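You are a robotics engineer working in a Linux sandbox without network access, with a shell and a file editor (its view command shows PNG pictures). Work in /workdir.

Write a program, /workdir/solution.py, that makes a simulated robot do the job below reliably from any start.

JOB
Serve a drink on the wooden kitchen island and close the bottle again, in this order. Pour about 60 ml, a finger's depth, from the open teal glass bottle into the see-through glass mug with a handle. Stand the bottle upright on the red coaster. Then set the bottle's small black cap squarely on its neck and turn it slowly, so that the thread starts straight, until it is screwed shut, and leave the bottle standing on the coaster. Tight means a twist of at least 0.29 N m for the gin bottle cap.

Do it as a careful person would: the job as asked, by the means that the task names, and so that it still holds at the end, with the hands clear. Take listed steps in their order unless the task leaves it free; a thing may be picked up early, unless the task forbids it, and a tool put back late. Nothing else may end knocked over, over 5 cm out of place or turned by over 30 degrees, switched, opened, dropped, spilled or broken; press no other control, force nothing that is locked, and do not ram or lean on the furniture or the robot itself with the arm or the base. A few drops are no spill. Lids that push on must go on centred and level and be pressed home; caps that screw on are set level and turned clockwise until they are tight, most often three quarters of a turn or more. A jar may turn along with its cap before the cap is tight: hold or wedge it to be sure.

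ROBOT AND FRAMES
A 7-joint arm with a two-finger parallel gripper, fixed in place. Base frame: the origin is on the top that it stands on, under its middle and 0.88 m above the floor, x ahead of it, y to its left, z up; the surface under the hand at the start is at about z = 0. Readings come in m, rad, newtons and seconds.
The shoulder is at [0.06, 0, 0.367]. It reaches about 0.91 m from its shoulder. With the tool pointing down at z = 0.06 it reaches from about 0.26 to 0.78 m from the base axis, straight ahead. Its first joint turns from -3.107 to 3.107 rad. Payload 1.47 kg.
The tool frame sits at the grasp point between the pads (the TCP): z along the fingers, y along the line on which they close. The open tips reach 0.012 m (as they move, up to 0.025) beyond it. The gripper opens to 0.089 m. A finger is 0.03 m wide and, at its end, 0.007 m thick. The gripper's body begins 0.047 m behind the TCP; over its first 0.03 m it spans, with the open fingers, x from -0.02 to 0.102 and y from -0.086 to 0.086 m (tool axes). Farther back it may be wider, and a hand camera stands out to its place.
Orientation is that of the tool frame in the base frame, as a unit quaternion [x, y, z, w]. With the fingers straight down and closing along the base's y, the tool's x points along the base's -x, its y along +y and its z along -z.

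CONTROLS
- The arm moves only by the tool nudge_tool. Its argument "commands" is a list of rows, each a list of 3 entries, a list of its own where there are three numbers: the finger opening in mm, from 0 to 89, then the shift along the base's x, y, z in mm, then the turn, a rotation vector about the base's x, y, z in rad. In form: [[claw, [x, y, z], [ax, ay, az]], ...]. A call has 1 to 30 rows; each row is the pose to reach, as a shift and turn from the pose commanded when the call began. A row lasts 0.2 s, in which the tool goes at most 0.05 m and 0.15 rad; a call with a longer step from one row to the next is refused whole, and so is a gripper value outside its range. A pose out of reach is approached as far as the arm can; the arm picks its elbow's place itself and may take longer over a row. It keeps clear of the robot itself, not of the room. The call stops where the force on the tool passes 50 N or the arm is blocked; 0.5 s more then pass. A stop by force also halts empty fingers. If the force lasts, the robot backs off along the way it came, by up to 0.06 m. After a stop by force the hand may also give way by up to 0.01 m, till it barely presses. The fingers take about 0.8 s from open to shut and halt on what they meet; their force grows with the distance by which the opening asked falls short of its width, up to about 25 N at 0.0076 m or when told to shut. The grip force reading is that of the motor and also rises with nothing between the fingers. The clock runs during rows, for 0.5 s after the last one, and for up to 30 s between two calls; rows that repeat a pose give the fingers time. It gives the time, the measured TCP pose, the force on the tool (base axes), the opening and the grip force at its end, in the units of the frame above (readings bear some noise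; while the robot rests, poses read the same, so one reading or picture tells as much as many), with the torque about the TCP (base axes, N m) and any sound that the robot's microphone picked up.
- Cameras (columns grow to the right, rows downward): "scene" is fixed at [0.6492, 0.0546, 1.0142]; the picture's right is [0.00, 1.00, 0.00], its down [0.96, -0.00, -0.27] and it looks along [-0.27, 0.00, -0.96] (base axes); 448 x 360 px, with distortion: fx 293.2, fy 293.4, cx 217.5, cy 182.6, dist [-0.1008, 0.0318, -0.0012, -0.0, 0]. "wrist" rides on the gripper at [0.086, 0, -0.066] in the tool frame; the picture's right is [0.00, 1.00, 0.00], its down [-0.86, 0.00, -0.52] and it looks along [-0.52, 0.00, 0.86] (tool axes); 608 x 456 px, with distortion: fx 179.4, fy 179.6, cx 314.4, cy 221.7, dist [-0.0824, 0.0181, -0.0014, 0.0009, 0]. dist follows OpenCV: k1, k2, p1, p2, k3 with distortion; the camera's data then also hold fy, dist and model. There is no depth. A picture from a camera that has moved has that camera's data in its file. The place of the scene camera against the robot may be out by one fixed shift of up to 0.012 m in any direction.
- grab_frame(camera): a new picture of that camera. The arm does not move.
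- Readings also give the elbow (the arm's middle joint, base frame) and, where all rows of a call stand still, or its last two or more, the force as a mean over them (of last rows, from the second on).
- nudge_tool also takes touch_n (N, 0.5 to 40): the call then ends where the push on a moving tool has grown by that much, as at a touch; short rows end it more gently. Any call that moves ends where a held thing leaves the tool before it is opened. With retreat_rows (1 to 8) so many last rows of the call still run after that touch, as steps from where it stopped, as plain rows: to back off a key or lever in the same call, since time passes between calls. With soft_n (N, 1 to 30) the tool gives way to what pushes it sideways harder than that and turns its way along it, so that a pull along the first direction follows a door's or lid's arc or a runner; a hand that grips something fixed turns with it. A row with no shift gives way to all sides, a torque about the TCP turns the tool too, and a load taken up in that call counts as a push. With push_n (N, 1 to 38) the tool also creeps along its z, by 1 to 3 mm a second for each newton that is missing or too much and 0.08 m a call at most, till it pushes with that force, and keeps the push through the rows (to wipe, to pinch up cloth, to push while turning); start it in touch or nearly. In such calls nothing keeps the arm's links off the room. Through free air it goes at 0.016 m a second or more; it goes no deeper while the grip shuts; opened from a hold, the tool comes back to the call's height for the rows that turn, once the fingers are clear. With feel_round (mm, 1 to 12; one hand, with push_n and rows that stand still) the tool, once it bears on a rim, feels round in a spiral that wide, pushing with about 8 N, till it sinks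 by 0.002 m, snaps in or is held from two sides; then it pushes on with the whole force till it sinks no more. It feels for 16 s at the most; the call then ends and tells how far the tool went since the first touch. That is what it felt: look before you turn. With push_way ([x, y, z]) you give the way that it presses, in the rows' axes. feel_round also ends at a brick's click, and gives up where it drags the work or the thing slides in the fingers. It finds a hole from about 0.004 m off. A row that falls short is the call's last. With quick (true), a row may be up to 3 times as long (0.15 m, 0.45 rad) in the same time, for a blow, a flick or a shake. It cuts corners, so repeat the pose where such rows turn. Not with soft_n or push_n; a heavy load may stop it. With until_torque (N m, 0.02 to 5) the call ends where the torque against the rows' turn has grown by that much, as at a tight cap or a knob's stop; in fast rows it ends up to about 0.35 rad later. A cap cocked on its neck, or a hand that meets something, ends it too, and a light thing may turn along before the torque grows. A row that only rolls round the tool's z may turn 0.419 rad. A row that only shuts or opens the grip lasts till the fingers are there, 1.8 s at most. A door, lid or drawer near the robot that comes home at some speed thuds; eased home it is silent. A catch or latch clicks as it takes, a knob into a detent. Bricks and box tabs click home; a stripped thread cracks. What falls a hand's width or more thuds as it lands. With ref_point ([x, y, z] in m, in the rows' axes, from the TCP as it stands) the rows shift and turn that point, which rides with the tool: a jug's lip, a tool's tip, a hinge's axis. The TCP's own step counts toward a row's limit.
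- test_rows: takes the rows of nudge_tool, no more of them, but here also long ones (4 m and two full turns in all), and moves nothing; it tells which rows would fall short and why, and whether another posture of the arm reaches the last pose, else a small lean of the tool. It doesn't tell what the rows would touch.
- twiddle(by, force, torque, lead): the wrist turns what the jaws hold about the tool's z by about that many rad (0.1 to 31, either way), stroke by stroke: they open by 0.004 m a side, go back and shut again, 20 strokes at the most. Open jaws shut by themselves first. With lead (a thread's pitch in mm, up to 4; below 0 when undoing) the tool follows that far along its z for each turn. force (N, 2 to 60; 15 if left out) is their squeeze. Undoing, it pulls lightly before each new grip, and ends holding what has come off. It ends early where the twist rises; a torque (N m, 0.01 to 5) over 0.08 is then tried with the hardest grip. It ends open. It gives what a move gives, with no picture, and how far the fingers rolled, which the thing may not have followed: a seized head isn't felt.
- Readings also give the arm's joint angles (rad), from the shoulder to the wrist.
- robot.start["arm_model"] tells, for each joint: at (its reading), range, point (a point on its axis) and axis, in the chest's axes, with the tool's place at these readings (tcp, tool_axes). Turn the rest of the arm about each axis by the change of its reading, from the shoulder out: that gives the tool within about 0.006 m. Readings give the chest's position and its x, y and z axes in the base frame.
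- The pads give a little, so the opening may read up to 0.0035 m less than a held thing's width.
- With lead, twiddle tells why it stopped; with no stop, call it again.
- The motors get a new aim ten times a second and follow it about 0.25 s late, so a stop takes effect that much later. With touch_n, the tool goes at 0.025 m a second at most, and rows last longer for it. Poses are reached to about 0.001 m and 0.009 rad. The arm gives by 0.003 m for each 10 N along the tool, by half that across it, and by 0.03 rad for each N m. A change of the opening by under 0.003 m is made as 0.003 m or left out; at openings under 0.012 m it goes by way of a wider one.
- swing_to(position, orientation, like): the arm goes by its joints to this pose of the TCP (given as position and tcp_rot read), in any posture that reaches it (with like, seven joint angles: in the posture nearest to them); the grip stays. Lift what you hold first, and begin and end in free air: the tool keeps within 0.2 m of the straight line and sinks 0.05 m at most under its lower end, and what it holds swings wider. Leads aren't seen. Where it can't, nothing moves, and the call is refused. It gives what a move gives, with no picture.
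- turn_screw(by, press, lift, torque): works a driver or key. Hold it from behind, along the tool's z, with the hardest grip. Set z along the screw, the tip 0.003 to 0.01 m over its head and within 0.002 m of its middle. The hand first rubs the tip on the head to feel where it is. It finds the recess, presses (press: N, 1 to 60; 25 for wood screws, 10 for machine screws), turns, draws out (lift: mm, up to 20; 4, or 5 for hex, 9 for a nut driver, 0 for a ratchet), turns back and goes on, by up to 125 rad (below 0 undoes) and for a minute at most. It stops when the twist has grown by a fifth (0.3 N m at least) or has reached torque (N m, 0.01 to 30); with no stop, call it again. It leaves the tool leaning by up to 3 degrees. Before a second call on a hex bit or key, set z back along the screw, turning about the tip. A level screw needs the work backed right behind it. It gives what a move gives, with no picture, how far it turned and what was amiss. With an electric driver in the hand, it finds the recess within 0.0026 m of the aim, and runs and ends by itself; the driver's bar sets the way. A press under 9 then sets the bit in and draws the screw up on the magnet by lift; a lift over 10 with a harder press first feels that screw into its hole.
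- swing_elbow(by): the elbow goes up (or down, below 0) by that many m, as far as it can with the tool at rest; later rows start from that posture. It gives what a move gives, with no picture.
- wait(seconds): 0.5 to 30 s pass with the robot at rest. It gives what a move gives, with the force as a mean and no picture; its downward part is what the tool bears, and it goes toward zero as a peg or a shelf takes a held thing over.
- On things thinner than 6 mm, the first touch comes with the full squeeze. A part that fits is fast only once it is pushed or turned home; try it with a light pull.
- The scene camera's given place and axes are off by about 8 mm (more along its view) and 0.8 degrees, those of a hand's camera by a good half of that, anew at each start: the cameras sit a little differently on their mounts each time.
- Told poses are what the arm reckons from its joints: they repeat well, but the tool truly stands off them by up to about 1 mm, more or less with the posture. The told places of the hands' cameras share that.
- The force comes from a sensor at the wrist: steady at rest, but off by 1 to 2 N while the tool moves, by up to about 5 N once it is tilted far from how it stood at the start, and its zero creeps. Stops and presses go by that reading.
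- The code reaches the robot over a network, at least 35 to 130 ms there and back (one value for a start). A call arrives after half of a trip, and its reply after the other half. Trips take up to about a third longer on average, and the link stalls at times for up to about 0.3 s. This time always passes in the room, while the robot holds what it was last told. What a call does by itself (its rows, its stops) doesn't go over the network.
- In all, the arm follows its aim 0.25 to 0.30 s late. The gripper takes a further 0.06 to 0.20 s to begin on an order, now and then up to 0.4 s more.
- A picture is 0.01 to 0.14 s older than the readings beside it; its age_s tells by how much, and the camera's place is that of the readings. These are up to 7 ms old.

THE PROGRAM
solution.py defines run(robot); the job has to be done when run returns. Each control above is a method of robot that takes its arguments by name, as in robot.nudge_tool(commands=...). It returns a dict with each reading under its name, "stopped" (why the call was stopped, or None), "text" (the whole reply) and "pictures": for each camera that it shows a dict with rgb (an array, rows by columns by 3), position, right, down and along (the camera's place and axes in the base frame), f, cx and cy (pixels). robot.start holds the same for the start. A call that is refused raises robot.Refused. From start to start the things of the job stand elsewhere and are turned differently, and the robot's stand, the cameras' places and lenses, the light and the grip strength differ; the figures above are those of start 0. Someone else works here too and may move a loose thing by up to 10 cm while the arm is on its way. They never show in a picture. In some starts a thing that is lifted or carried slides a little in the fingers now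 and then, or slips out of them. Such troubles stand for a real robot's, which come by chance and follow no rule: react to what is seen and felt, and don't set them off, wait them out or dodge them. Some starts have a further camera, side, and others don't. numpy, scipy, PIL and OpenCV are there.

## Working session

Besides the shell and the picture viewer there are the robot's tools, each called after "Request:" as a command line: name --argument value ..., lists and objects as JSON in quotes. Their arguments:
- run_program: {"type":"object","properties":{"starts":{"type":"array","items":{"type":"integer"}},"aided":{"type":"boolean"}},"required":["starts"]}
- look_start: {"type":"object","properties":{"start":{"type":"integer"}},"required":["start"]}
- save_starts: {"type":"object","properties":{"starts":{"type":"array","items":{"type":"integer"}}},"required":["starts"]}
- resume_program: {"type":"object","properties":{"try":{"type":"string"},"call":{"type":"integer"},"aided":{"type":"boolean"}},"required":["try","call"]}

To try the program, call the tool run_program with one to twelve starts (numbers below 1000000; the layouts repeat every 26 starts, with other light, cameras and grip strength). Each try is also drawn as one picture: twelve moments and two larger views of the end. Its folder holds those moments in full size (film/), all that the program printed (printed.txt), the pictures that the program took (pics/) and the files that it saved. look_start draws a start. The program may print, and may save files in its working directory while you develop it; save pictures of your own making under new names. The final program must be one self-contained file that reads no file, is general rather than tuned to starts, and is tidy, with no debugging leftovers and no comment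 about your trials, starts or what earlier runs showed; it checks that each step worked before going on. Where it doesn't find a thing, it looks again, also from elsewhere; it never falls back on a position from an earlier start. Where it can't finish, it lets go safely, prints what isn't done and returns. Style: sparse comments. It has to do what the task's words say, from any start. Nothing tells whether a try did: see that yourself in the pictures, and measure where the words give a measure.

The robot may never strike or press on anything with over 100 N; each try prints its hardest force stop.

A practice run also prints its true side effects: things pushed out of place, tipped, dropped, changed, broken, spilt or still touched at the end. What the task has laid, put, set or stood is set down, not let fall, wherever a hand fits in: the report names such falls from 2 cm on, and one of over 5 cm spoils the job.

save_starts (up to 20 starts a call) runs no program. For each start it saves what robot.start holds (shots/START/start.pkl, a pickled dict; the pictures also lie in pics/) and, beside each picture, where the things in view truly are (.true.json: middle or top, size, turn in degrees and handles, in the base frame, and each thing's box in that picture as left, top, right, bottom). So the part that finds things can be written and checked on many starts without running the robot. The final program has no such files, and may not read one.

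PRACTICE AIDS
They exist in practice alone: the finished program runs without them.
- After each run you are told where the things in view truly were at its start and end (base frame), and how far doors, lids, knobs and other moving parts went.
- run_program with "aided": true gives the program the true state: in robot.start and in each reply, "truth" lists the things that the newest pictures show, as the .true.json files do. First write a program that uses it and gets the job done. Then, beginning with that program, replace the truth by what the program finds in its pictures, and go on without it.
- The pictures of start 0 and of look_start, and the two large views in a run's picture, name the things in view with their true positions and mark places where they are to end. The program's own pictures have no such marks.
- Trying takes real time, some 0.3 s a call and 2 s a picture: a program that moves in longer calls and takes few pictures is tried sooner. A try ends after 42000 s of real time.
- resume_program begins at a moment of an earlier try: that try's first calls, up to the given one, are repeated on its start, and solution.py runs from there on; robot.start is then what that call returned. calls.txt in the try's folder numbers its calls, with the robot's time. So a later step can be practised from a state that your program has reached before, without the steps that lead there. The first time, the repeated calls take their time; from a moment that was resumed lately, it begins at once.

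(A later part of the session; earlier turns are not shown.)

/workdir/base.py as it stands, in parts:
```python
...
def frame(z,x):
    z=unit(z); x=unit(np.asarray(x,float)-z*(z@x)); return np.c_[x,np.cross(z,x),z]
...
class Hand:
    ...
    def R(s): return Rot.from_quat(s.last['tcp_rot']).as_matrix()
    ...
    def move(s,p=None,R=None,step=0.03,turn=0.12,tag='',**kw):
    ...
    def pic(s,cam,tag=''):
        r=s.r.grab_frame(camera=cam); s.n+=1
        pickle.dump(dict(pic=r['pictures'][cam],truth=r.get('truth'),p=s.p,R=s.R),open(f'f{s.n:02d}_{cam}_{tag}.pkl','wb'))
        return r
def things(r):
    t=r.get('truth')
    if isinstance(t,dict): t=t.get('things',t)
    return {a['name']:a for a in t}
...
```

View /workdir/view/m.png

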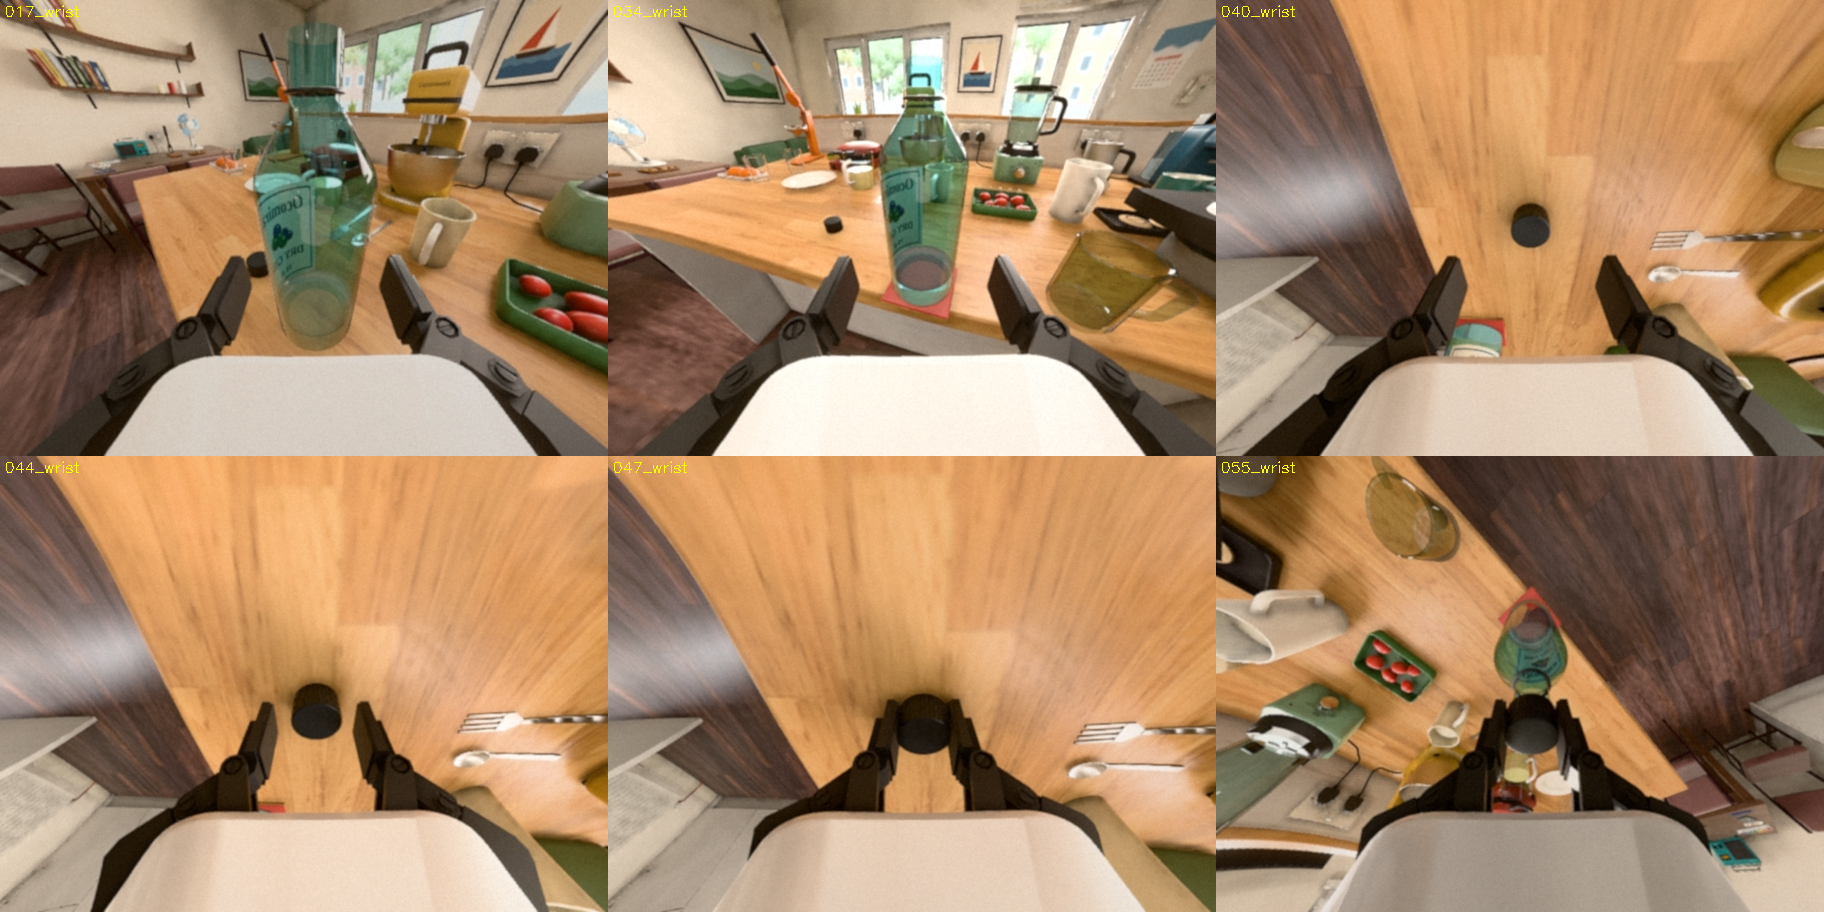

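Request:
resume_program --try "runs/008_start3" --call 45 --aided true

```text
start 3: the program ran to its end; ended at 94 s after 21 calls; force stops 0; side effects: gin bottle/cap is still touched; picture: runs/009_start3/film.png
truly, at the start (base frame, m): gin bottle middle [0.608, 0.024, 0.122], turned 97.0 degrees; glass mug middle [0.283, 0.109, 0.05], turned 160.0 degrees; coaster middle [0.502, 0.116, 0.003], turned -92.0 degrees
truly, at the end (base frame, m): gin bottle middle [0.503, 0.116, 0.128], turned 24.0 degrees; glass mug middle [0.283, 0.109, 0.05], turned 160.0 degrees; coaster middle [0.502, 0.116, 0.003], turned -92.0 degrees; gin bottle cap middle [0.503, 0.116, 0.241], turned -154.0 degrees; strawberry middle [0.402, -0.141, 0.015], turned -105.0 degrees; cream jug middle [0.54, -0.173, 0.045], turned 90.0 degrees; strawberry middle [0.375, -0.161, 0.016], turned 22.0 degrees; strawberry middle [0.323, -0.139, 0.015], turned -3.0 degrees; teaspoon middle [0.64, -0.18, 0.004], turned 85.0 degrees; punnet middle [0.37, -0.17, 0.015], turned 0.0 degrees; strawberry middle [0.411, -0.194, 0.016], turned -20.0 degrees; strawberry middle [0.367, -0.195, 0.017], turned -13.0 degrees; strawberry middle [0.328, -0.189, 0.017], turned 1.0 degrees; fork middle [0.695, -0.2, 0.002], turned 92.0 degrees
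truly, parts that move: mixer whisk turns from 0 (shut) to 360 (open) degrees: -0 at the start, -0 to -0 on the way, -0 at the end
```

```bash
cd /workdir; d=$(ls -d runs/* | tail -1); cut -c1-350 $d/printed.txt | grep -v '^$' ; ls $d/pics | grep png | tr '\n' ' '
```

```text
down 67.8 [0.5025, 0.116, 0.2584] F [0.0, -0.2, 0.3] Tz 0.0 q7 -2.128 cap [0.503, 0.116, 0.244] 137.0 0 bot [0.503, 0.116, 0.128] 68.0 0 co -92.0 stopped in row 15: the force on the tool changed by as much as was asked; the commanded po [('stopped in row 15', "the force on the tool changed by as much as was asked; the commanded pose now lies on the
push 70.2 [0.5032, 0.1164, 0.2585] F [-1.4, -0.3, 5.2] Tz -0.01 q7 -2.126 cap [0.503, 0.116, 0.244] 137.0 0 bot [0.503, 0.116, 0.128] 68.0 0 co -92.0  []
turn 71.7 [0.5031, 0.1164, 0.2582] F [0.5, 0.4, 4.4] Tz 0.02 q7 -1.812 cap [0.503, 0.116, 0.243] 119.0 0 bot [0.503, 0.116, 0.128] 68.0 0 co -92.0  []
turn 73.3 [0.5032, 0.1163, 0.258] F [-0.4, 0.3, 6.3] Tz 0.02 q7 -1.487 cap [0.503, 0.116, 0.243] 101.0 0 bot [0.503, 0.116, 0.128] 68.0 0 co -92.0  []
turn 74.7 [0.5032, 0.1162, 0.2577] F [0.3, 0.2, 4.7] Tz 0.0 q7 -1.171 cap [0.503, 0.116, 0.243] 83.0 0 bot [0.503, 0.116, 0.128] 67.0 0 co -92.0  []
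turn 76.2 [0.5031, 0.1162, 0.2575] F [0.6, 0.1, 4.5] Tz 0.02 q7 -0.846 cap [0.503, 0.116, 0.243] 65.0 0 bot [0.503, 0.116, 0.128] 67.0 0 co -92.0  []
turn 77.7 [0.5031, 0.1164, 0.2573] F [-0.2, -1.0, 4.6] Tz 0.0 q7 -0.536 cap [0.503, 0.117, 0.243] 47.0 0 bot [0.503, 0.117, 0.128] 66.0 0 co -92.0  []
turn 79.1 [0.5027, 0.1162, 0.2572] F [0.9, 0.7, 4.3] Tz 0.01 q7 -0.216 cap [0.503, 0.117, 0.242] 28.0 0 bot [0.503, 0.117, 0.128] 66.0 0 co -92.0  []
turn 80.6 [0.5032, 0.1163, 0.257] F [-1.1, 0.4, 5.4] Tz 0.0 q7 0.103 cap [0.503, 0.117, 0.242] 9.0 0 bot [0.503, 0.117, 0.128] 65.0 0 co -92.0  []
turn 82.0 [0.5029, 0.1164, 0.2568] F [0.9, 0.0, 4.4] Tz 0.02 q7 0.428 cap [0.503, 0.117, 0.242] -9.0 0 bot [0.503, 0.117, 0.128] 65.0 0 co -92.0  []
turn 83.5 [0.5031, 0.1164, 0.2565] F [0.5, 0.3, 4.1] Tz 0.03 q7 0.745 cap [0.503, 0.117, 0.242] -27.0 0 bot [0.503, 0.117, 0.128] 64.0 0 co -92.0  []
turn 84.9 [0.5033, 0.1164, 0.2563] F [-0.3, 0.5, 6.2] Tz 0.01 q7 1.068 cap [0.504, 0.116, 0.242] -46.0 0 bot [0.504, 0.117, 0.128] 64.0 0 co -92.0  []
turn 86.4 [0.5033, 0.1164, 0.2561] F [0.5, 0.0, 4.4] Tz 0.01 q7 1.389 cap [0.504, 0.116, 0.241] -64.0 0 bot [0.504, 0.116, 0.128] 64.0 0 co -92.0  []
turn 87.9 [0.5035, 0.1163, 0.256] F [0.1, 0.5, 4.4] Tz 0.02 q7 1.707 cap [0.504, 0.116, 0.241] -82.0 0 bot [0.504, 0.116, 0.128] 63.0 0 co -92.0  []
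turn 89.3 [0.5037, 0.1162, 0.2558] F [-0.4, 0.0, 6.3] Tz 0.03 q7 2.03 cap [0.504, 0.116, 0.241] -100.0 0 bot [0.504, 0.116, 0.128] 63.0 0 co -92.0  []
turn 90.8 [0.5033, 0.1158, 0.2557] F [-0.4, -0.6, 4.7] Tz 0.11 q7 2.346 cap [0.503, 0.116, 0.241] -118.0 0 bot [0.503, 0.116, 0.128] 60.0 0 co -92.0  []
turn 92.2 [0.5033, 0.116, 0.2557] F [-0.1, 0.0, 4.8] Tz 0.08 q7 2.669 cap [0.503, 0.116, 0.241] -136.0 0 bot [0.503, 0.116, 0.128] 42.0 0 co -92.0  []
turn 93.7 [0.5031, 0.116, 0.2556] F [-0.9, -1.2, 5.1] Tz 0.07 q7 2.99 cap [0.503, 0.116, 0.241] -154.0 0 bot [0.503, 0.116, 0.128] 24.0 0 co -92.0  []
056_wrist.png 058_wrist.png 061_wrist.png 082_wrist.png 
```

```bash
cd /workdir && ls -la && ls runs shots | head -80 && cat kin.py base.py cam.py load.py mont.py
```

```text
total 56
drwxr-xr-x  7 agent agent 4096 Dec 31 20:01 .
drwxr-xr-x 22 root  root  4096 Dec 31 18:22 ..
-rw-r--r--  1 agent agent 3141 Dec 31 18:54 base.py
-rw-r--r--  1 agent agent  934 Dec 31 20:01 cam.py
-rw-r--r--  1 agent agent 1347 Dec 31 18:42 kin.py
-rw-r--r--  1 agent agent  287 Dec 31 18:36 load.py
-rw-r--r--  1 agent agent  638 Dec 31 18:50 mont.py
drwxr-xr-x  2 agent agent 4096 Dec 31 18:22 pics
drwxr-xr-x 10 agent agent 4096 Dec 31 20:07 runs
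drwxr-xr-x 42 agent agent 4096 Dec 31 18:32 shots
-rw-r--r--  1 agent agent 5621 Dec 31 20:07 solution.py
drwxr-xr-x  3 agent agent 4096 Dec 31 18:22 start0
drwxr-xr-x  2 agent agent 4096 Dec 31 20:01 view
runs:
003_start0
004_start0
005_start0
006_start0
007_start0
008_start3
008_start6
009_start3

shots:
0
1
10
11
12
13
14
15
16
17
18
19
2
20
21
22
23
24
25
26
27
28
29
3
30
31
32
33
34
35
36
37
38
39
4
5
6
7
8
9
import numpy as np
from scipy.spatial.transform import Rotation as Rot
class Arm:
    def __init__(s, start):
        m=start['arm_model']
        s.at=np.array(m['at']); s.lim=np.array(m['range'])
        c=np.array(start['chest position'])
        s.pt=np.array(m['point'])+c; s.ax=np.array(m['axis']); s.ax/=np.linalg.norm(s.ax,axis=1)[:,None]
        s.tcp=np.array(m['tcp'])+c; s.R=Rot.from_matrix(np.array(m['tool_axes']).T).as_matrix()
    def fk(s,q):
        Rs=Rot.from_rotvec(s.ax*(np.asarray(q)-s.at)[:,None]).as_matrix()
        R=np.eye(3); t=np.zeros(3); P=[];A=[]
        for i in range(7):
            P.append(R@s.pt[i]+t); A.append(R@s.ax[i])
            t=t+R@(s.pt[i]-Rs[i]@s.pt[i]); R=R@Rs[i]
        return R@s.tcp+t, R@s.R, np.array(P), np.array(A)
    def ik(s,p,R,q0,pref=None,it=100):
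        q=np.array(q0,float)
        for k in range(it):
            t,Rq,P,A=s.fk(q)
            e=np.r_[p-t,0.3*Rot.from_matrix(R@Rq.T).as_rotvec()]
            J=np.vstack([np.cross(A,t-P).T,0.3*A.T])
            Ji=J.T@np.linalg.inv(J@J.T+1e-4*np.eye(6))
            dq=Ji@e
            if pref is not None and k<it-15: dq+=(np.eye(7)-Ji@J)@(pref-q)*0.2
            dq*=min(1,0.3/max(1e-9,abs(dq).max()))
            q=np.clip(q+dq,s.lim[:,0],s.lim[:,1])
            if abs(dq).max()<1e-5: break
        return q,np.linalg.norm(e)
import numpy as np, pickle, time
from scipy.spatial.transform import Rotation as Rot
np.set_printoptions(precision=4,suppress=True,linewidth=160)
UP=np.array([0,0,1.])
def unit(v): v=np.asarray(v,float); return v/np.linalg.norm(v)
def rot(v): return Rot.from_rotvec(v).as_matrix()
def frame(z,x):
    z=unit(z); x=unit(np.asarray(x,float)-z*(z@x)); return np.c_[x,np.cross(z,x),z]
def hdir(a): return np.array([np.cos(a),np.sin(a),0])
class Hand:
    def __init__(s,robot):
        s.r=robot; s.last=robot.start; s.claw=89; s.n=0; s.log=[]
    @property
    def p(s): return np.array(s.last['position'])
    @property
    def R(s): return Rot.from_quat(s.last['tcp_rot']).as_matrix()
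    @property
    def q(s): return np.array(s.last['joint angles'])
    def note(s,r,tag=''):
        s.last=r
        print(tag,'t',r['time_s'],'p',r['position'],'rot',r['tcp_rot'],'F',r['wrist_force'],'T',r['wrist_torque'],'w',r['gripper_width'],r['grasp_force'],'q',r['joint angles'],r['stopped'] or '')
        return r
    def move(s,p=None,R=None,step=0.03,turn=0.12,tag='',**kw):
        p=s.p if p is None else np.asarray(p,float); R=s.R if R is None else R
        d=p-s.p; w=Rot.from_matrix(R@s.R.T).as_rotvec()
        n=int(max(1,np.ceil(np.linalg.norm(d)/step),np.ceil(np.linalg.norm(w)/turn)))
        k=0
        while k<n:
            m=min(30,n-k)
            rows=[[s.claw,(d*1000*(i+1)/n).tolist(),(w*(i+1)/n).tolist()] for i in range(m)]
            r=s.note(s.r.nudge_tool(commands=rows,**kw),tag); k+=m
            if r['stopped']: break
        return r
    def grip(s,mm):
        s.claw=mm
        return s.note(s.r.nudge_tool(commands=[[mm,[0,0,0],[0,0,0]]]*2),'grip')
    def swing(s,p,R,like=None):
        kw={} if like is None else dict(like=[float(a) for a in like])
        return s.note(s.r.swing_to(position=[float(a) for a in p],orientation=Rot.from_matrix(R).as_quat().tolist(),**kw),'swing')
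    def wait(s,t): return s.note(s.r.wait(seconds=t),'wait')
    def pic(s,cam,tag=''):
        r=s.r.grab_frame(camera=cam); s.n+=1
        pickle.dump(dict(pic=r['pictures'][cam],truth=r.get('truth'),p=s.p,R=s.R),open(f'f{s.n:02d}_{cam}_{tag}.pkl','wb'))
        return r
def things(r):
    t=r.get('truth')
    if isinstance(t,dict): t=t.get('things',t)
    return {a['name']:a for a in t}
def home(h,arm,p=(0.45,0.05,0.42)):
    sgn=-np.sign(h.q[6]); R0=h.R
    h.move(h.p+[0,0,max(0,0.44-h.p[2])],R0@rot([0,0,sgn*1.5]),turn=0.14)
    h.move(None,R0@rot([0,0,sgn*2.9]),turn=0.14)
    R=frame([0.5,0,-0.86],[1,0,0])
    q,e=arm.ik(np.array(p),R,[0,-0.6,0,2.5,0,0.7,0])
    h.swing(p,R,q)
def tb(h,name='gin bottle'):
    a=things(h.last).get(name)
    if a is None: print('   no truth',name); return None
    c=np.array(a['centre']); print('   ',name,c,a['tilt'],a['yaw'],'in tool',h.R.T@(c-h.p),{k:v for k,v in a.items() if k not in('name','centre','size','yaw','tilt','foot_top_z')}); return c
def mf(h,t=2):
    r=h.r.wait(seconds=t); h.last=r; print('   mean',r['time_s'],r['mean force'],r['wrist_torque'],r['gripper_width'],[ (k,v) for k,v in r.items() if 'sound' in k or 'hear' in k]); return np.array(r['mean force'])
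import numpy as np, cv2, json
def rays(p,uv):
    K=np.array([[p['f'],0,p['cx']],[0,p['fy'],p['cy']],[0,0,1]])
    n=cv2.undistortPointsIter(np.array(uv,float).reshape(-1,1,2),K,np.array(p['dist'],float),None,None,(3,30,1e-9)).reshape(-1,2)
    return n[:,:1]*np.array(p['right'])+n[:,1:]*np.array(p['down'])+np.array(p['along'])
def proj(p,P):
    d=np.asarray(P,float)-p['position']; z=d@np.array(p['along']); x=d@np.array(p['right'])/z; y=d@np.array(p['down'])/z
    k1,k2,p1,p2,k3=p['dist']; r=x*x+y*y; g=1+r*(k1+r*(k2+r*k3))
    return np.stack([p['cx']+p['f']*(x*g+2*p1*x*y+p2*(r+2*x*x)),p['cy']+p['fy']*(y*g+p1*(r+2*y*y)+2*p2*x*y)],-1)
def warp(p,P):
    uv=proj(p,P).astype(np.float32); return cv2.remap(p['rgb'],uv[...,0],uv[...,1],cv2.INTER_CUBIC)
def loadpic(f):
    p=json.load(open(f[:-4]+'.json')); p={k:(np.array(v) if isinstance(v,list) else v) for k,v in p.items()}; p['rgb']=cv2.imread(f)[:,:,::-1].copy(); return p
import pickle, json, glob, numpy as np
def load(s):
    d=pickle.load(open(f'/workdir/shots/{s}/start.pkl','rb'))
    T={}
    for f in glob.glob(f'/workdir/shots/{s}/pics/*.true.json'):
        for t in json.load(open(f))['things']:
            T.setdefault(t['name'],t)
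    return d,T
import sys,cv2,numpy as np
def mont(files,out,cols=3,size=None):
    ims=[cv2.imread(f) if isinstance(f,str) else f for f in files]
    size=size or (ims[0].shape[1],ims[0].shape[0])
    o=[]
    for f,i in zip(files,ims):
        i=cv2.resize(i,size,interpolation=cv2.INTER_CUBIC if i.shape[1]<size[0] else cv2.INTER_AREA)
        if isinstance(f,str): cv2.putText(i,f.split('/')[-1][:-4],(4,16),0,0.5,(0,255,255),1)
        o.append(i)
    while len(o)%cols: o.append(o[0]*0)
    cv2.imwrite(out,np.vstack([np.hstack(o[i:i+cols]) for i in range(0,len(o),cols)]))
if __name__=='__main__': mont(sys.argv[3:],sys.argv[1],int(sys.argv[2]))
```

```bash
cd /workdir && cat solution.py | sed -n '130,260p'; nproc; free -g
```

```text
2
               total        used        free      shared  buff/cache   available
Mem:               3           0           3           0           0           3
Swap:              0           0           0
```

```bash
cd /workdir && sed -n '85,200p' solution.py; ls runs/009_start3 runs/008_start3; cat runs/008_start3/calls.txt | tail -20; cat runs/009_start3/calls.txt | tail -30
```

```text
def tb(h,name='gin bottle'):
    a=things(h.last).get(name)
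    if a is None: print('   no truth',name); return None
    c=np.array(a['centre']); print('   ',name,c,a['tilt'],a['yaw'],'in tool',h.R.T@(c-h.p),{k:v for k,v in a.items() if k not in('name','centre','size','yaw','tilt','foot_top_z')}); return c
def mf(h,t=2):
    r=h.r.wait(seconds=t); h.last=r; print('   mean',r['time_s'],r['mean force'],r['wrist_torque'],r['gripper_width'],[ (k,v) for k,v in r.items() if 'sound' in k or 'hear' in k]); return np.array(r['mean force'])
def run(robot):
    h=Hand(robot); h.claw=0
    def st(tag,r):
        h.last=r; a=things(r).get('gin bottle cap',{}); b=things(r).get('gin bottle',{}); c=things(r).get('coaster',{})
        print(tag,r['time_s'],r['position'],'F',r['wrist_force'],'Tz',r['wrist_torque'][2],'q7',r['joint angles'][6],'cap',a.get('centre'),a.get('yaw'),a.get('tilt'),'bot',b.get('centre'),b.get('yaw'),b.get('tilt'),'co',c.get('yaw'),(r['stopped'] or '')[:90],[ (k,v) for k,v in r.items() if k not in('stopped','text','time_s','position','tcp_rot','wrist_force','wrist_torque','gripper_width','grasp_force','joint angles','elbow','chest position','chest axes','truth','pictures','mean force') and 'allow' not in k])
    st('down',robot.nudge_tool(commands=[[0,[0,0,-2*(i+1)],[0,0,0]] for i in range(25)],touch_n=3))
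    h.pic('wrist')
    st('push',robot.nudge_tool(commands=[[0,[0,0,0],[0,0,0]]]*8,push_n=5))
    h.pic('wrist')
    for k in range(16):
        st('turn',robot.nudge_tool(commands=[[0,[0,0,0],[0,0,-0.08*(i+1)]] for i in range(4)],push_n=5,until_torque=0.3))
        if h.last['stopped']: break
    h.pic('wrist')
    print('\n'*2500)
runs/008_start3:
calls.txt
f01_wrist_.pkl
f02_scene_.pkl
f03_wrist_.pkl
f04_wrist_.pkl
f05_wrist_.pkl
f06_wrist_.pkl
f07_wrist_.pkl
f08_wrist_.pkl
f09_wrist_.pkl
f10_wrist_.pkl
f11_wrist_.pkl
f12_wrist_.pkl
f13_wrist_.pkl
film
film.png
pics
printed.txt
solution.py

runs/009_start3:
calls.txt
f01_wrist_.pkl
f02_wrist_.pkl
f03_wrist_.pkl
film
film.png
pics
printed.txt
solution.py
26 38.0 s nudge_tool
27 40.0 s nudge_tool
28 40.2 s grab_frame
29 42.6 s nudge_tool
30 46.1 s swing_to
31 48.6 s nudge_tool
32 49.4 s nudge_tool
33 49.5 s grab_frame
34 50.6 s nudge_tool
35 51.5 s nudge_tool
36 51.6 s grab_frame
37 53.0 s nudge_tool
38 54.5 s nudge_tool
39 54.6 s grab_frame
40 57.3 s nudge_tool
41 57.4 s grab_frame
42 62.3 s nudge_tool
43 63.1 s nudge_tool
44 64.0 s nudge_tool
45 64.1 s grab_frame
37 53.0 s nudge_tool
38 54.5 s nudge_tool
39 54.6 s grab_frame
40 57.3 s nudge_tool
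41 57.4 s grab_frame
42 62.3 s nudge_tool
43 63.1 s nudge_tool
44 64.0 s nudge_tool
45 64.1 s grab_frame
46 67.8 s nudge_tool
47 67.9 s grab_frame
48 70.2 s nudge_tool
49 70.3 s grab_frame
50 71.7 s nudge_tool
51 73.3 s nudge_tool
52 74.7 s nudge_tool
53 76.2 s nudge_tool
54 77.7 s nudge_tool
55 79.1 s nudge_tool
56 80.6 s nudge_tool
57 82.0 s nudge_tool
58 83.5 s nudge_tool
59 84.9 s nudge_tool
60 86.4 s nudge_tool
61 87.9 s nudge_tool
62 89.3 s nudge_tool
63 90.8 s nudge_tool
64 92.2 s nudge_tool
65 93.7 s nudge_tool
66 93.8 s grab_frame
```

```bash
cd /workdir && grep -v '^$' runs/009_start3/printed.txt | cut -c1-330; sed -n '88,160p' runs/008_start3/solution.py
```

```text
down 67.8 [0.5025, 0.116, 0.2584] F [0.0, -0.2, 0.3] Tz 0.0 q7 -2.128 cap [0.503, 0.116, 0.244] 137.0 0 bot [0.503, 0.116, 0.128] 68.0 0 co -92.0 stopped in row 15: the force on the tool changed by as much as was asked; the commanded po [('stopped in row 15', "the force on the tool changed by as much as was asked; the commanded 
push 70.2 [0.5032, 0.1164, 0.2585] F [-1.4, -0.3, 5.2] Tz -0.01 q7 -2.126 cap [0.503, 0.116, 0.244] 137.0 0 bot [0.503, 0.116, 0.128] 68.0 0 co -92.0  []
turn 71.7 [0.5031, 0.1164, 0.2582] F [0.5, 0.4, 4.4] Tz 0.02 q7 -1.812 cap [0.503, 0.116, 0.243] 119.0 0 bot [0.503, 0.116, 0.128] 68.0 0 co -92.0  []
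turn 73.3 [0.5032, 0.1163, 0.258] F [-0.4, 0.3, 6.3] Tz 0.02 q7 -1.487 cap [0.503, 0.116, 0.243] 101.0 0 bot [0.503, 0.116, 0.128] 68.0 0 co -92.0  []
turn 74.7 [0.5032, 0.1162, 0.2577] F [0.3, 0.2, 4.7] Tz 0.0 q7 -1.171 cap [0.503, 0.116, 0.243] 83.0 0 bot [0.503, 0.116, 0.128] 67.0 0 co -92.0  []
turn 76.2 [0.5031, 0.1162, 0.2575] F [0.6, 0.1, 4.5] Tz 0.02 q7 -0.846 cap [0.503, 0.116, 0.243] 65.0 0 bot [0.503, 0.116, 0.128] 67.0 0 co -92.0  []
turn 77.7 [0.5031, 0.1164, 0.2573] F [-0.2, -1.0, 4.6] Tz 0.0 q7 -0.536 cap [0.503, 0.117, 0.243] 47.0 0 bot [0.503, 0.117, 0.128] 66.0 0 co -92.0  []
turn 79.1 [0.5027, 0.1162, 0.2572] F [0.9, 0.7, 4.3] Tz 0.01 q7 -0.216 cap [0.503, 0.117, 0.242] 28.0 0 bot [0.503, 0.117, 0.128] 66.0 0 co -92.0  []
turn 80.6 [0.5032, 0.1163, 0.257] F [-1.1, 0.4, 5.4] Tz 0.0 q7 0.103 cap [0.503, 0.117, 0.242] 9.0 0 bot [0.503, 0.117, 0.128] 65.0 0 co -92.0  []
turn 82.0 [0.5029, 0.1164, 0.2568] F [0.9, 0.0, 4.4] Tz 0.02 q7 0.428 cap [0.503, 0.117, 0.242] -9.0 0 bot [0.503, 0.117, 0.128] 65.0 0 co -92.0  []
turn 83.5 [0.5031, 0.1164, 0.2565] F [0.5, 0.3, 4.1] Tz 0.03 q7 0.745 cap [0.503, 0.117, 0.242] -27.0 0 bot [0.503, 0.117, 0.128] 64.0 0 co -92.0  []
turn 84.9 [0.5033, 0.1164, 0.2563] F [-0.3, 0.5, 6.2] Tz 0.01 q7 1.068 cap [0.504, 0.116, 0.242] -46.0 0 bot [0.504, 0.117, 0.128] 64.0 0 co -92.0  []
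turn 86.4 [0.5033, 0.1164, 0.2561] F [0.5, 0.0, 4.4] Tz 0.01 q7 1.389 cap [0.504, 0.116, 0.241] -64.0 0 bot [0.504, 0.116, 0.128] 64.0 0 co -92.0  []
turn 87.9 [0.5035, 0.1163, 0.256] F [0.1, 0.5, 4.4] Tz 0.02 q7 1.707 cap [0.504, 0.116, 0.241] -82.0 0 bot [0.504, 0.116, 0.128] 63.0 0 co -92.0  []
turn 89.3 [0.5037, 0.1162, 0.2558] F [-0.4, 0.0, 6.3] Tz 0.03 q7 2.03 cap [0.504, 0.116, 0.241] -100.0 0 bot [0.504, 0.116, 0.128] 63.0 0 co -92.0  []
turn 90.8 [0.5033, 0.1158, 0.2557] F [-0.4, -0.6, 4.7] Tz 0.11 q7 2.346 cap [0.503, 0.116, 0.241] -118.0 0 bot [0.503, 0.116, 0.128] 60.0 0 co -92.0  []
turn 92.2 [0.5033, 0.116, 0.2557] F [-0.1, 0.0, 4.8] Tz 0.08 q7 2.669 cap [0.503, 0.116, 0.241] -136.0 0 bot [0.503, 0.116, 0.128] 42.0 0 co -92.0  []
turn 93.7 [0.5031, 0.116, 0.2556] F [-0.9, -1.2, 5.1] Tz 0.07 q7 2.99 cap [0.503, 0.116, 0.241] -154.0 0 bot [0.503, 0.116, 0.128] 24.0 0 co -92.0  []
    c=np.array(a['centre']); print('   ',name,c,a['tilt'],a['yaw'],'in tool',h.R.T@(c-h.p),{k:v for k,v in a.items() if k not in('name','centre','size','yaw','tilt','foot_top_z')}); return c
def mf(h,t=2):
    r=h.r.wait(seconds=t); h.last=r; print('   mean',r['time_s'],r['mean force'],r['wrist_torque'],r['gripper_width'],[ (k,v) for k,v in r.items() if 'sound' in k or 'hear' in k]); return np.array(r['mean force'])
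def run(robot):
    h=Hand(robot); arm=Arm(robot.start)
    T=things(robot.start)
    b=np.array(T['gin bottle']['centre']); c=np.array(T['coaster']['centre'])
    home(h,arm)
    h.pic('wrist'); h.pic('scene')
    h.move([0.72,0.05,0.36]); r=h.pic('wrist'); k=np.array(things(r)['gin bottle cap']['centre'])
    a=-0.8
    Rg=frame(hdir(a),UP)
    g=np.array([b[0],b[1],0.118])
    p=g-0.12*hdir(a)
    q,e=arm.ik(p+[0,0,0.22],Rg,[0.6,0.4,-0.1,2,-1.6,1.4,2.5])
    h.swing(p+[0,0,0.22],Rg,q)
    h.move(p,Rg); h.move(p,Rg)
    h.pic('wrist')
    h.move(g-0.05*hdir(a),Rg);h.move(g-0.05*hdir(a),Rg); h.pic('wrist')
    h.move(g,Rg,step=0.01,touch_n=5)
    mf(h,1); tb(h)
    h.grip(0); h.pic('wrist'); tb(h)
    h.move(h.p+[0,0,0.04],step=0.01); mf(h,1); tb(h); h.pic('wrist')
    Rp=frame(hdir(-1.3),UP)
    h.move([c[0],c[1],0.145],Rp,step=0.015,turn=0.06);h.move([c[0],c[1],0.145],Rp); tb(h)
    h.move([c[0],c[1],0.115],Rp,step=0.004,touch_n=5); tb(h); mf(h,1)
    h.grip(89)
    h.move(h.p-0.1*Rp[:,2],Rp,step=0.015); h.pic('wrist'); b=tb(h)
    h.move(h.p+[0,0,0.25])
    Rd=frame([0,0,-1],[1,0,0])
    p=np.array([k[0]-0.03,k[1],0.33])
    q,e=arm.ik(p,Rd,[0,0.4,0,1.5,0,1.2,0]); h.swing(p,Rd,q)
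    h.move([k[0],k[1],0.08],Rd);h.move([k[0],k[1],0.08],Rd); h.pic('wrist')
    h.claw=55
    h.move([k[0],k[1],0.04],Rd);h.move([k[0],k[1],0.04],Rd); h.pic('wrist')
    h.move([k[0],k[1],0.026],Rd,step=0.004,touch_n=5)
    h.grip(0); h.pic('wrist'); tb(h,'gin bottle cap')
    h.move([k[0],k[1],0.30],Rd); h.pic('wrist'); tb(h,'gin bottle cap')
    R1=Rd@rot([0,0,-2.4])
    h.move([b[0],b[1],0.30],R1);h.move([b[0],b[1],0.285],R1);h.move([b[0],b[1],0.285],R1);h.pic('wrist'); tb(h,'gin bottle cap'); tb(h)
    print('\n'*2500)
```

```bash
cd /workdir && cat kin.py base.py > solution.py && cat >> solution.py <<'E'
def run(robot):
    h=Hand(robot); h.claw=0
    def st(tag,r):
        h.last=r; a=things(r).get('gin bottle cap',{}); b=things(r).get('gin bottle',{}); c=things(r).get('coaster',{})
        print(tag,r['time_s'],r['position'],'F',r['wrist_force'],'T',r['wrist_torque'],'w',r['gripper_width'],r['grasp_force'],'q7',r['joint angles'][6],'cap',a.get('centre'),a.get('yaw'),a.get('tilt'),'bot',b.get('centre'),b.get('yaw'),b.get('tilt'),'co',c.get('yaw'),(r['stopped'] or '')[:120],[ (k,v) for k,v in r.items() if k not in('stopped','text','time_s','position','tcp_rot','wrist_force','wrist_torque','gripper_width','grasp_force','joint angles','elbow','chest position','chest axes','truth','pictures','mean force') and 'allow' not in k and 'stopped' not in k])
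    st('open',robot.nudge_tool(commands=[[50,[0,0,0],[0,0,0]]]*2))
    st('back',robot.nudge_tool(commands=[[50,[0,0,0],[0,0,0.4*(i+1)]] for i in range(10)]))
    st('shut',robot.nudge_tool(commands=[[0,[0,0,0],[0,0,0]]]*2))
    for push in (10,20,30,38):
        st('push %d'%push,robot.nudge_tool(commands=[[0,[0,0,0],[0,0,0]]]*6,push_n=push))
        for k in range(4):
            st('turn',robot.nudge_tool(commands=[[0,[0,0,0],[0,0,-0.03*(i+1)]] for i in range(6)],push_n=push,until_torque=0.6))
    h.pic('wrist')
    print('\n'*2500)
E
```

```text
(no output)
```

Request:
resume_program --try "runs/009_start3" --call 62 --aided true

```text
start 3: the program ran to its end; ended at 137 s after 24 calls; force stops 0; side effects: gin bottle is still touched; gin bottle/cap is still touched; picture: runs/010_start3/film.png
truly, at the start (base frame, m): gin bottle middle [0.608, 0.024, 0.122], turned 97.0 degrees; glass mug middle [0.283, 0.109, 0.05], turned 160.0 degrees; coaster middle [0.502, 0.116, 0.003], turned -92.0 degrees
truly, at the end (base frame, m): gin bottle middle [0.518, 0.118, 0.127], turned -44.0 degrees; glass mug middle [0.283, 0.109, 0.05], turned 160.0 degrees; coaster middle [0.505, 0.115, 0.003], turned -99.0 degrees; gin bottle cap middle [0.518, 0.117, 0.24], turned 127.0 degrees; cream jug middle [0.54, -0.173, 0.045], turned 90.0 degrees; strawberry middle [0.402, -0.141, 0.015], turned -105.0 degrees; strawberry middle [0.375, -0.161, 0.016], turned 22.0 degrees; teaspoon middle [0.64, -0.18, 0.004], turned 85.0 degrees; strawberry middle [0.323, -0.139, 0.015], turned -3.0 degrees; punnet middle [0.37, -0.17, 0.015], turned 0.0 degrees; strawberry middle [0.411, -0.194, 0.016], turned -20.0 degrees; strawberry middle [0.367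, -0.195, 0.017], turned -13.0 degrees; strawberry middle [0.328, -0.189, 0.017], turned 1.0 degrees; fork middle [0.695, -0.2, 0.002], turned 92.0 degrees
```

```bash
cd /workdir && grep -v '^$' runs/010_start3/printed.txt | cut -c1-330
```

```text
open 91.0 [0.5034, 0.1163, 0.2557] F [0.0, 0.1, -0.1] T [-0.02, 0.0, -0.01] w 0.0504 0.0 q7 2.033 cap [0.504, 0.116, 0.241] -100.0 0 bot [0.504, 0.116, 0.128] 63.0 0 co -92.0  []
back 93.9 [0.5025, 0.1155, 0.2516] F [-0.2, 0.2, -0.3] T [-0.04, -0.03, -0.01] w 0.0504 0.0 q7 -1.969 cap [0.504, 0.116, 0.241] -100.0 0 bot [0.504, 0.116, 0.128] 63.0 0 co -92.0  []
shut 95.3 [0.5032, 0.1161, 0.2527] F [0.7, 0.9, 2.3] T [0.02, -0.03, 0.0] w 0.034 21.9 q7 -1.969 cap [0.503, 0.116, 0.241] -100.0 0 bot [0.503, 0.116, 0.128] 63.0 0 co -92.0  []
push 10 97.2 [0.5036, 0.1162, 0.2526] F [-0.1, 0.8, 9.0] T [-0.05, 0.15, 0.0] w 0.034 22.2 q7 -1.967 cap [0.504, 0.116, 0.241] -101.0 0 bot [0.504, 0.116, 0.128] 63.0 0 co -92.0  []
turn 99.0 [0.5038, 0.1158, 0.2524] F [-0.3, 1.0, 9.2] T [-0.11, 0.01, 0.04] w 0.034 22.1 q7 -1.791 cap [0.504, 0.116, 0.241] -111.0 0 bot [0.504, 0.116, 0.128] 62.0 0 co -92.0  []
turn 100.9 [0.5038, 0.1154, 0.2524] F [-0.5, -0.8, 11.1] T [-0.03, 0.23, 0.11] w 0.034 22.3 q7 -1.614 cap [0.504, 0.115, 0.241] -121.0 0 bot [0.504, 0.115, 0.128] 58.0 0 co -92.0  []
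turn 102.8 [0.5034, 0.1155, 0.2524] F [-0.1, -0.6, 9.3] T [-0.04, 0.19, 0.07] w 0.034 22.1 q7 -1.428 cap [0.503, 0.116, 0.241] -132.0 0 bot [0.503, 0.116, 0.128] 50.0 0 co -92.0  []
turn 104.6 [0.5041, 0.1156, 0.2524] F [-0.1, -0.6, 9.0] T [0.01, 0.14, 0.12] w 0.034 21.7 q7 -1.253 cap [0.504, 0.116, 0.241] -142.0 0 bot [0.504, 0.116, 0.128] 40.0 0 co -93.0  []
push 20 106.5 [0.505, 0.1162, 0.2525] F [-4.0, -1.2, 20.0] T [-0.1, 0.27, 0.0] w 0.034 21.6 q7 -1.251 cap [0.505, 0.116, 0.241] -142.0 0 bot [0.505, 0.116, 0.128] 40.0 0 co -93.0  []
turn 108.3 [0.5066, 0.1175, 0.2523] F [-0.2, 1.4, 19.3] T [-0.19, 0.25, 0.17] w 0.034 21.5 q7 -1.079 cap [0.507, 0.117, 0.241] -152.0 0 bot [0.507, 0.117, 0.128] 32.0 0 co -93.0  []
turn 110.2 [0.5064, 0.1171, 0.2522] F [-0.6, -0.9, 19.4] T [0.04, 0.21, 0.25] w 0.034 21.8 q7 -0.904 cap [0.506, 0.117, 0.241] -162.0 0 bot [0.506, 0.117, 0.128] 27.0 0 co -93.0  []
turn 112.1 [0.5063, 0.1168, 0.2523] F [0.9, 0.0, 18.7] T [-0.01, 0.16, 0.2] w 0.034 21.9 q7 -0.726 cap [0.506, 0.117, 0.241] -172.0 0 bot [0.507, 0.117, 0.128] 17.0 0 co -94.0  []
turn 114.0 [0.5062, 0.1176, 0.2521] F [-0.6, 0.4, 20.9] T [0.01, 0.15, 0.25] w 0.034 22.0 q7 -0.546 cap [0.506, 0.118, 0.241] 178.0 0 bot [0.506, 0.118, 0.128] 7.0 0 co -94.0  []
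push 30 115.8 [0.5074, 0.1178, 0.2511] F [-4.3, 0.9, 28.5] T [0.05, 0.12, 0.01] w 0.034 22.1 q7 -0.539 cap [0.507, 0.118, 0.241] 177.0 0 bot [0.507, 0.118, 0.128] 6.0 0 co -94.0  []
turn 117.7 [0.5074, 0.1178, 0.2396] F [0.4, 2.3, 20.4] T [0.0, 0.07, 0.08] w 0.0345 22.1 q7 -0.353 cap [0.507, 0.118, 0.241] 175.0 0 bot [0.508, 0.118, 0.128] 4.0 0 co -94.0  []
turn 120.0 [0.5088, 0.1185, 0.2387] F [-0.4, 1.3, 27.6] T [0.13, 0.1, 0.26] w 0.0345 21.5 q7 -0.185 cap [0.509, 0.119, 0.24] 168.0 0 bot [0.509, 0.119, 0.127] -3.0 0 co -95.0  []
turn 122.2 [0.5091, 0.119, 0.2382] F [-1.6, 1.0, 29.5] T [0.13, 0.12, 0.23] w 0.034 21.8 q7 0.0 cap [0.511, 0.12, 0.24] 163.0 0 bot [0.51, 0.12, 0.127] -9.0 0 co -95.0  []
turn 124.1 [0.5096, 0.1188, 0.2382] F [-2.9, 1.5, 31.5] T [0.01, -0.02, 0.09] w 0.0336 21.5 q7 0.18 cap [0.513, 0.119, 0.241] 159.0 1 bot [0.512, 0.12, 0.127] -13.0 1 co -96.0  []
push 38 125.9 [0.5102, 0.1191, 0.2381] F [-3.7, 1.7, 37.4] T [-0.08, 0.04, -0.02] w 0.0336 22.0 q7 0.188 cap [0.513, 0.12, 0.24] 158.0 0 bot [0.512, 0.12, 0.127] -13.0 1 co -96.0  []
turn 129.0 [0.5117, 0.1195, 0.2377] F [-1.1, 2.2, 37.7] T [-0.13, -0.02, 0.13] w 0.0336 21.9 q7 0.367 cap [0.514, 0.119, 0.24] 151.0 0 bot [0.514, 0.12, 0.127] -21.0 0 co -96.0  []
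turn 131.7 [0.5127, 0.1192, 0.2372] F [-0.3, 1.3, 38.3] T [-0.15, -0.03, 0.23] w 0.0345 22.0 q7 0.555 cap [0.516, 0.119, 0.24] 143.0 0 bot [0.516, 0.12, 0.127] -28.0 0 co -97.0  []
turn 134.3 [0.5135, 0.1186, 0.2371] F [2.1, 1.0, 37.4] T [-0.45, -0.12, 0.23] w 0.0347 21.9 q7 0.731 cap [0.517, 0.118, 0.24] 134.0 0 bot [0.517, 0.119, 0.127] -37.0 0 co -98.0  []
turn 137.0 [0.5137, 0.1188, 0.2367] F [1.6, 1.0, 37.8] T [-0.29, -0.17, 0.19] w 0.0357 22.0 q7 0.911 cap [0.518, 0.117, 0.24] 127.0 0 bot [0.518, 0.118, 0.127] -44.0 0 co -99.0  []
```

```bash
cd /workdir && cat kin.py base.py > solution.py && cat >> solution.py <<'E'
def run(robot):
    h=Hand(robot); h.claw=0
    def st(tag,r):
        h.last=r; a=things(r).get('gin bottle cap',{}); b=things(r).get('gin bottle',{}); c=things(r).get('coaster',{})
        print(tag,r['time_s'],r['position'],'F',r['wrist_force'],'T',r['wrist_torque'],'w',r['gripper_width'],r['grasp_force'],'q7',r['joint angles'][6],'cap',a.get('centre'),a.get('yaw'),a.get('tilt'),'bot',b.get('centre'),b.get('yaw'),b.get('tilt'),'rel',(a.get('yaw',0)-b.get('yaw',0))%360,'co',c.get('yaw'),(r['stopped'] or '')[:120],[ (k,v) for k,v in r.items() if k not in('stopped','text','time_s','position','tcp_rot','wrist_force','wrist_torque','gripper_width','grasp_force','joint angles','elbow','chest position','chest axes','truth','pictures','mean force') and 'allow' not in k and 'stopped' not in k])
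    R0=h.R; p0=h.p
    st('open',robot.nudge_tool(commands=[[50,[0,0,0],[0,0,0]]]*2))
    st('up',robot.nudge_tool(commands=[[50,[0,0,35],[0,0,0]]]))
    st('back',robot.nudge_tool(commands=[[50,[0,0,0],[0,0,0.4*(i+1)]] for i in range(10)]))
    st('shut',robot.nudge_tool(commands=[[18,[0,0,0],[0,0,0]]]*2))
    h.claw=18
    h.move([p0[0],p0[1],0.288],frame([0,0,-1],h.R[:,0]));h.move([p0[0],p0[1],0.288],frame([0,0,-1],h.R[:,0]))
    st('down',robot.nudge_tool(commands=[[18,[0,0,-2*(i+1)],[0,0,0]] for i in range(15)],touch_n=3))
    h.pic('wrist')
    for push in (20,30,38):
        st('push %d'%push,robot.nudge_tool(commands=[[18,[0,0,0],[0,0,0]]]*6,push_n=push))
        for k in range(5):
            st('turn',robot.nudge_tool(commands=[[18,[0,0,0],[0,0,-0.03*(i+1)]] for i in range(6)],push_n=push,until_torque=0.6))
    h.pic('wrist')
    print('\n'*2500)
E
```

```text
(no output)
```

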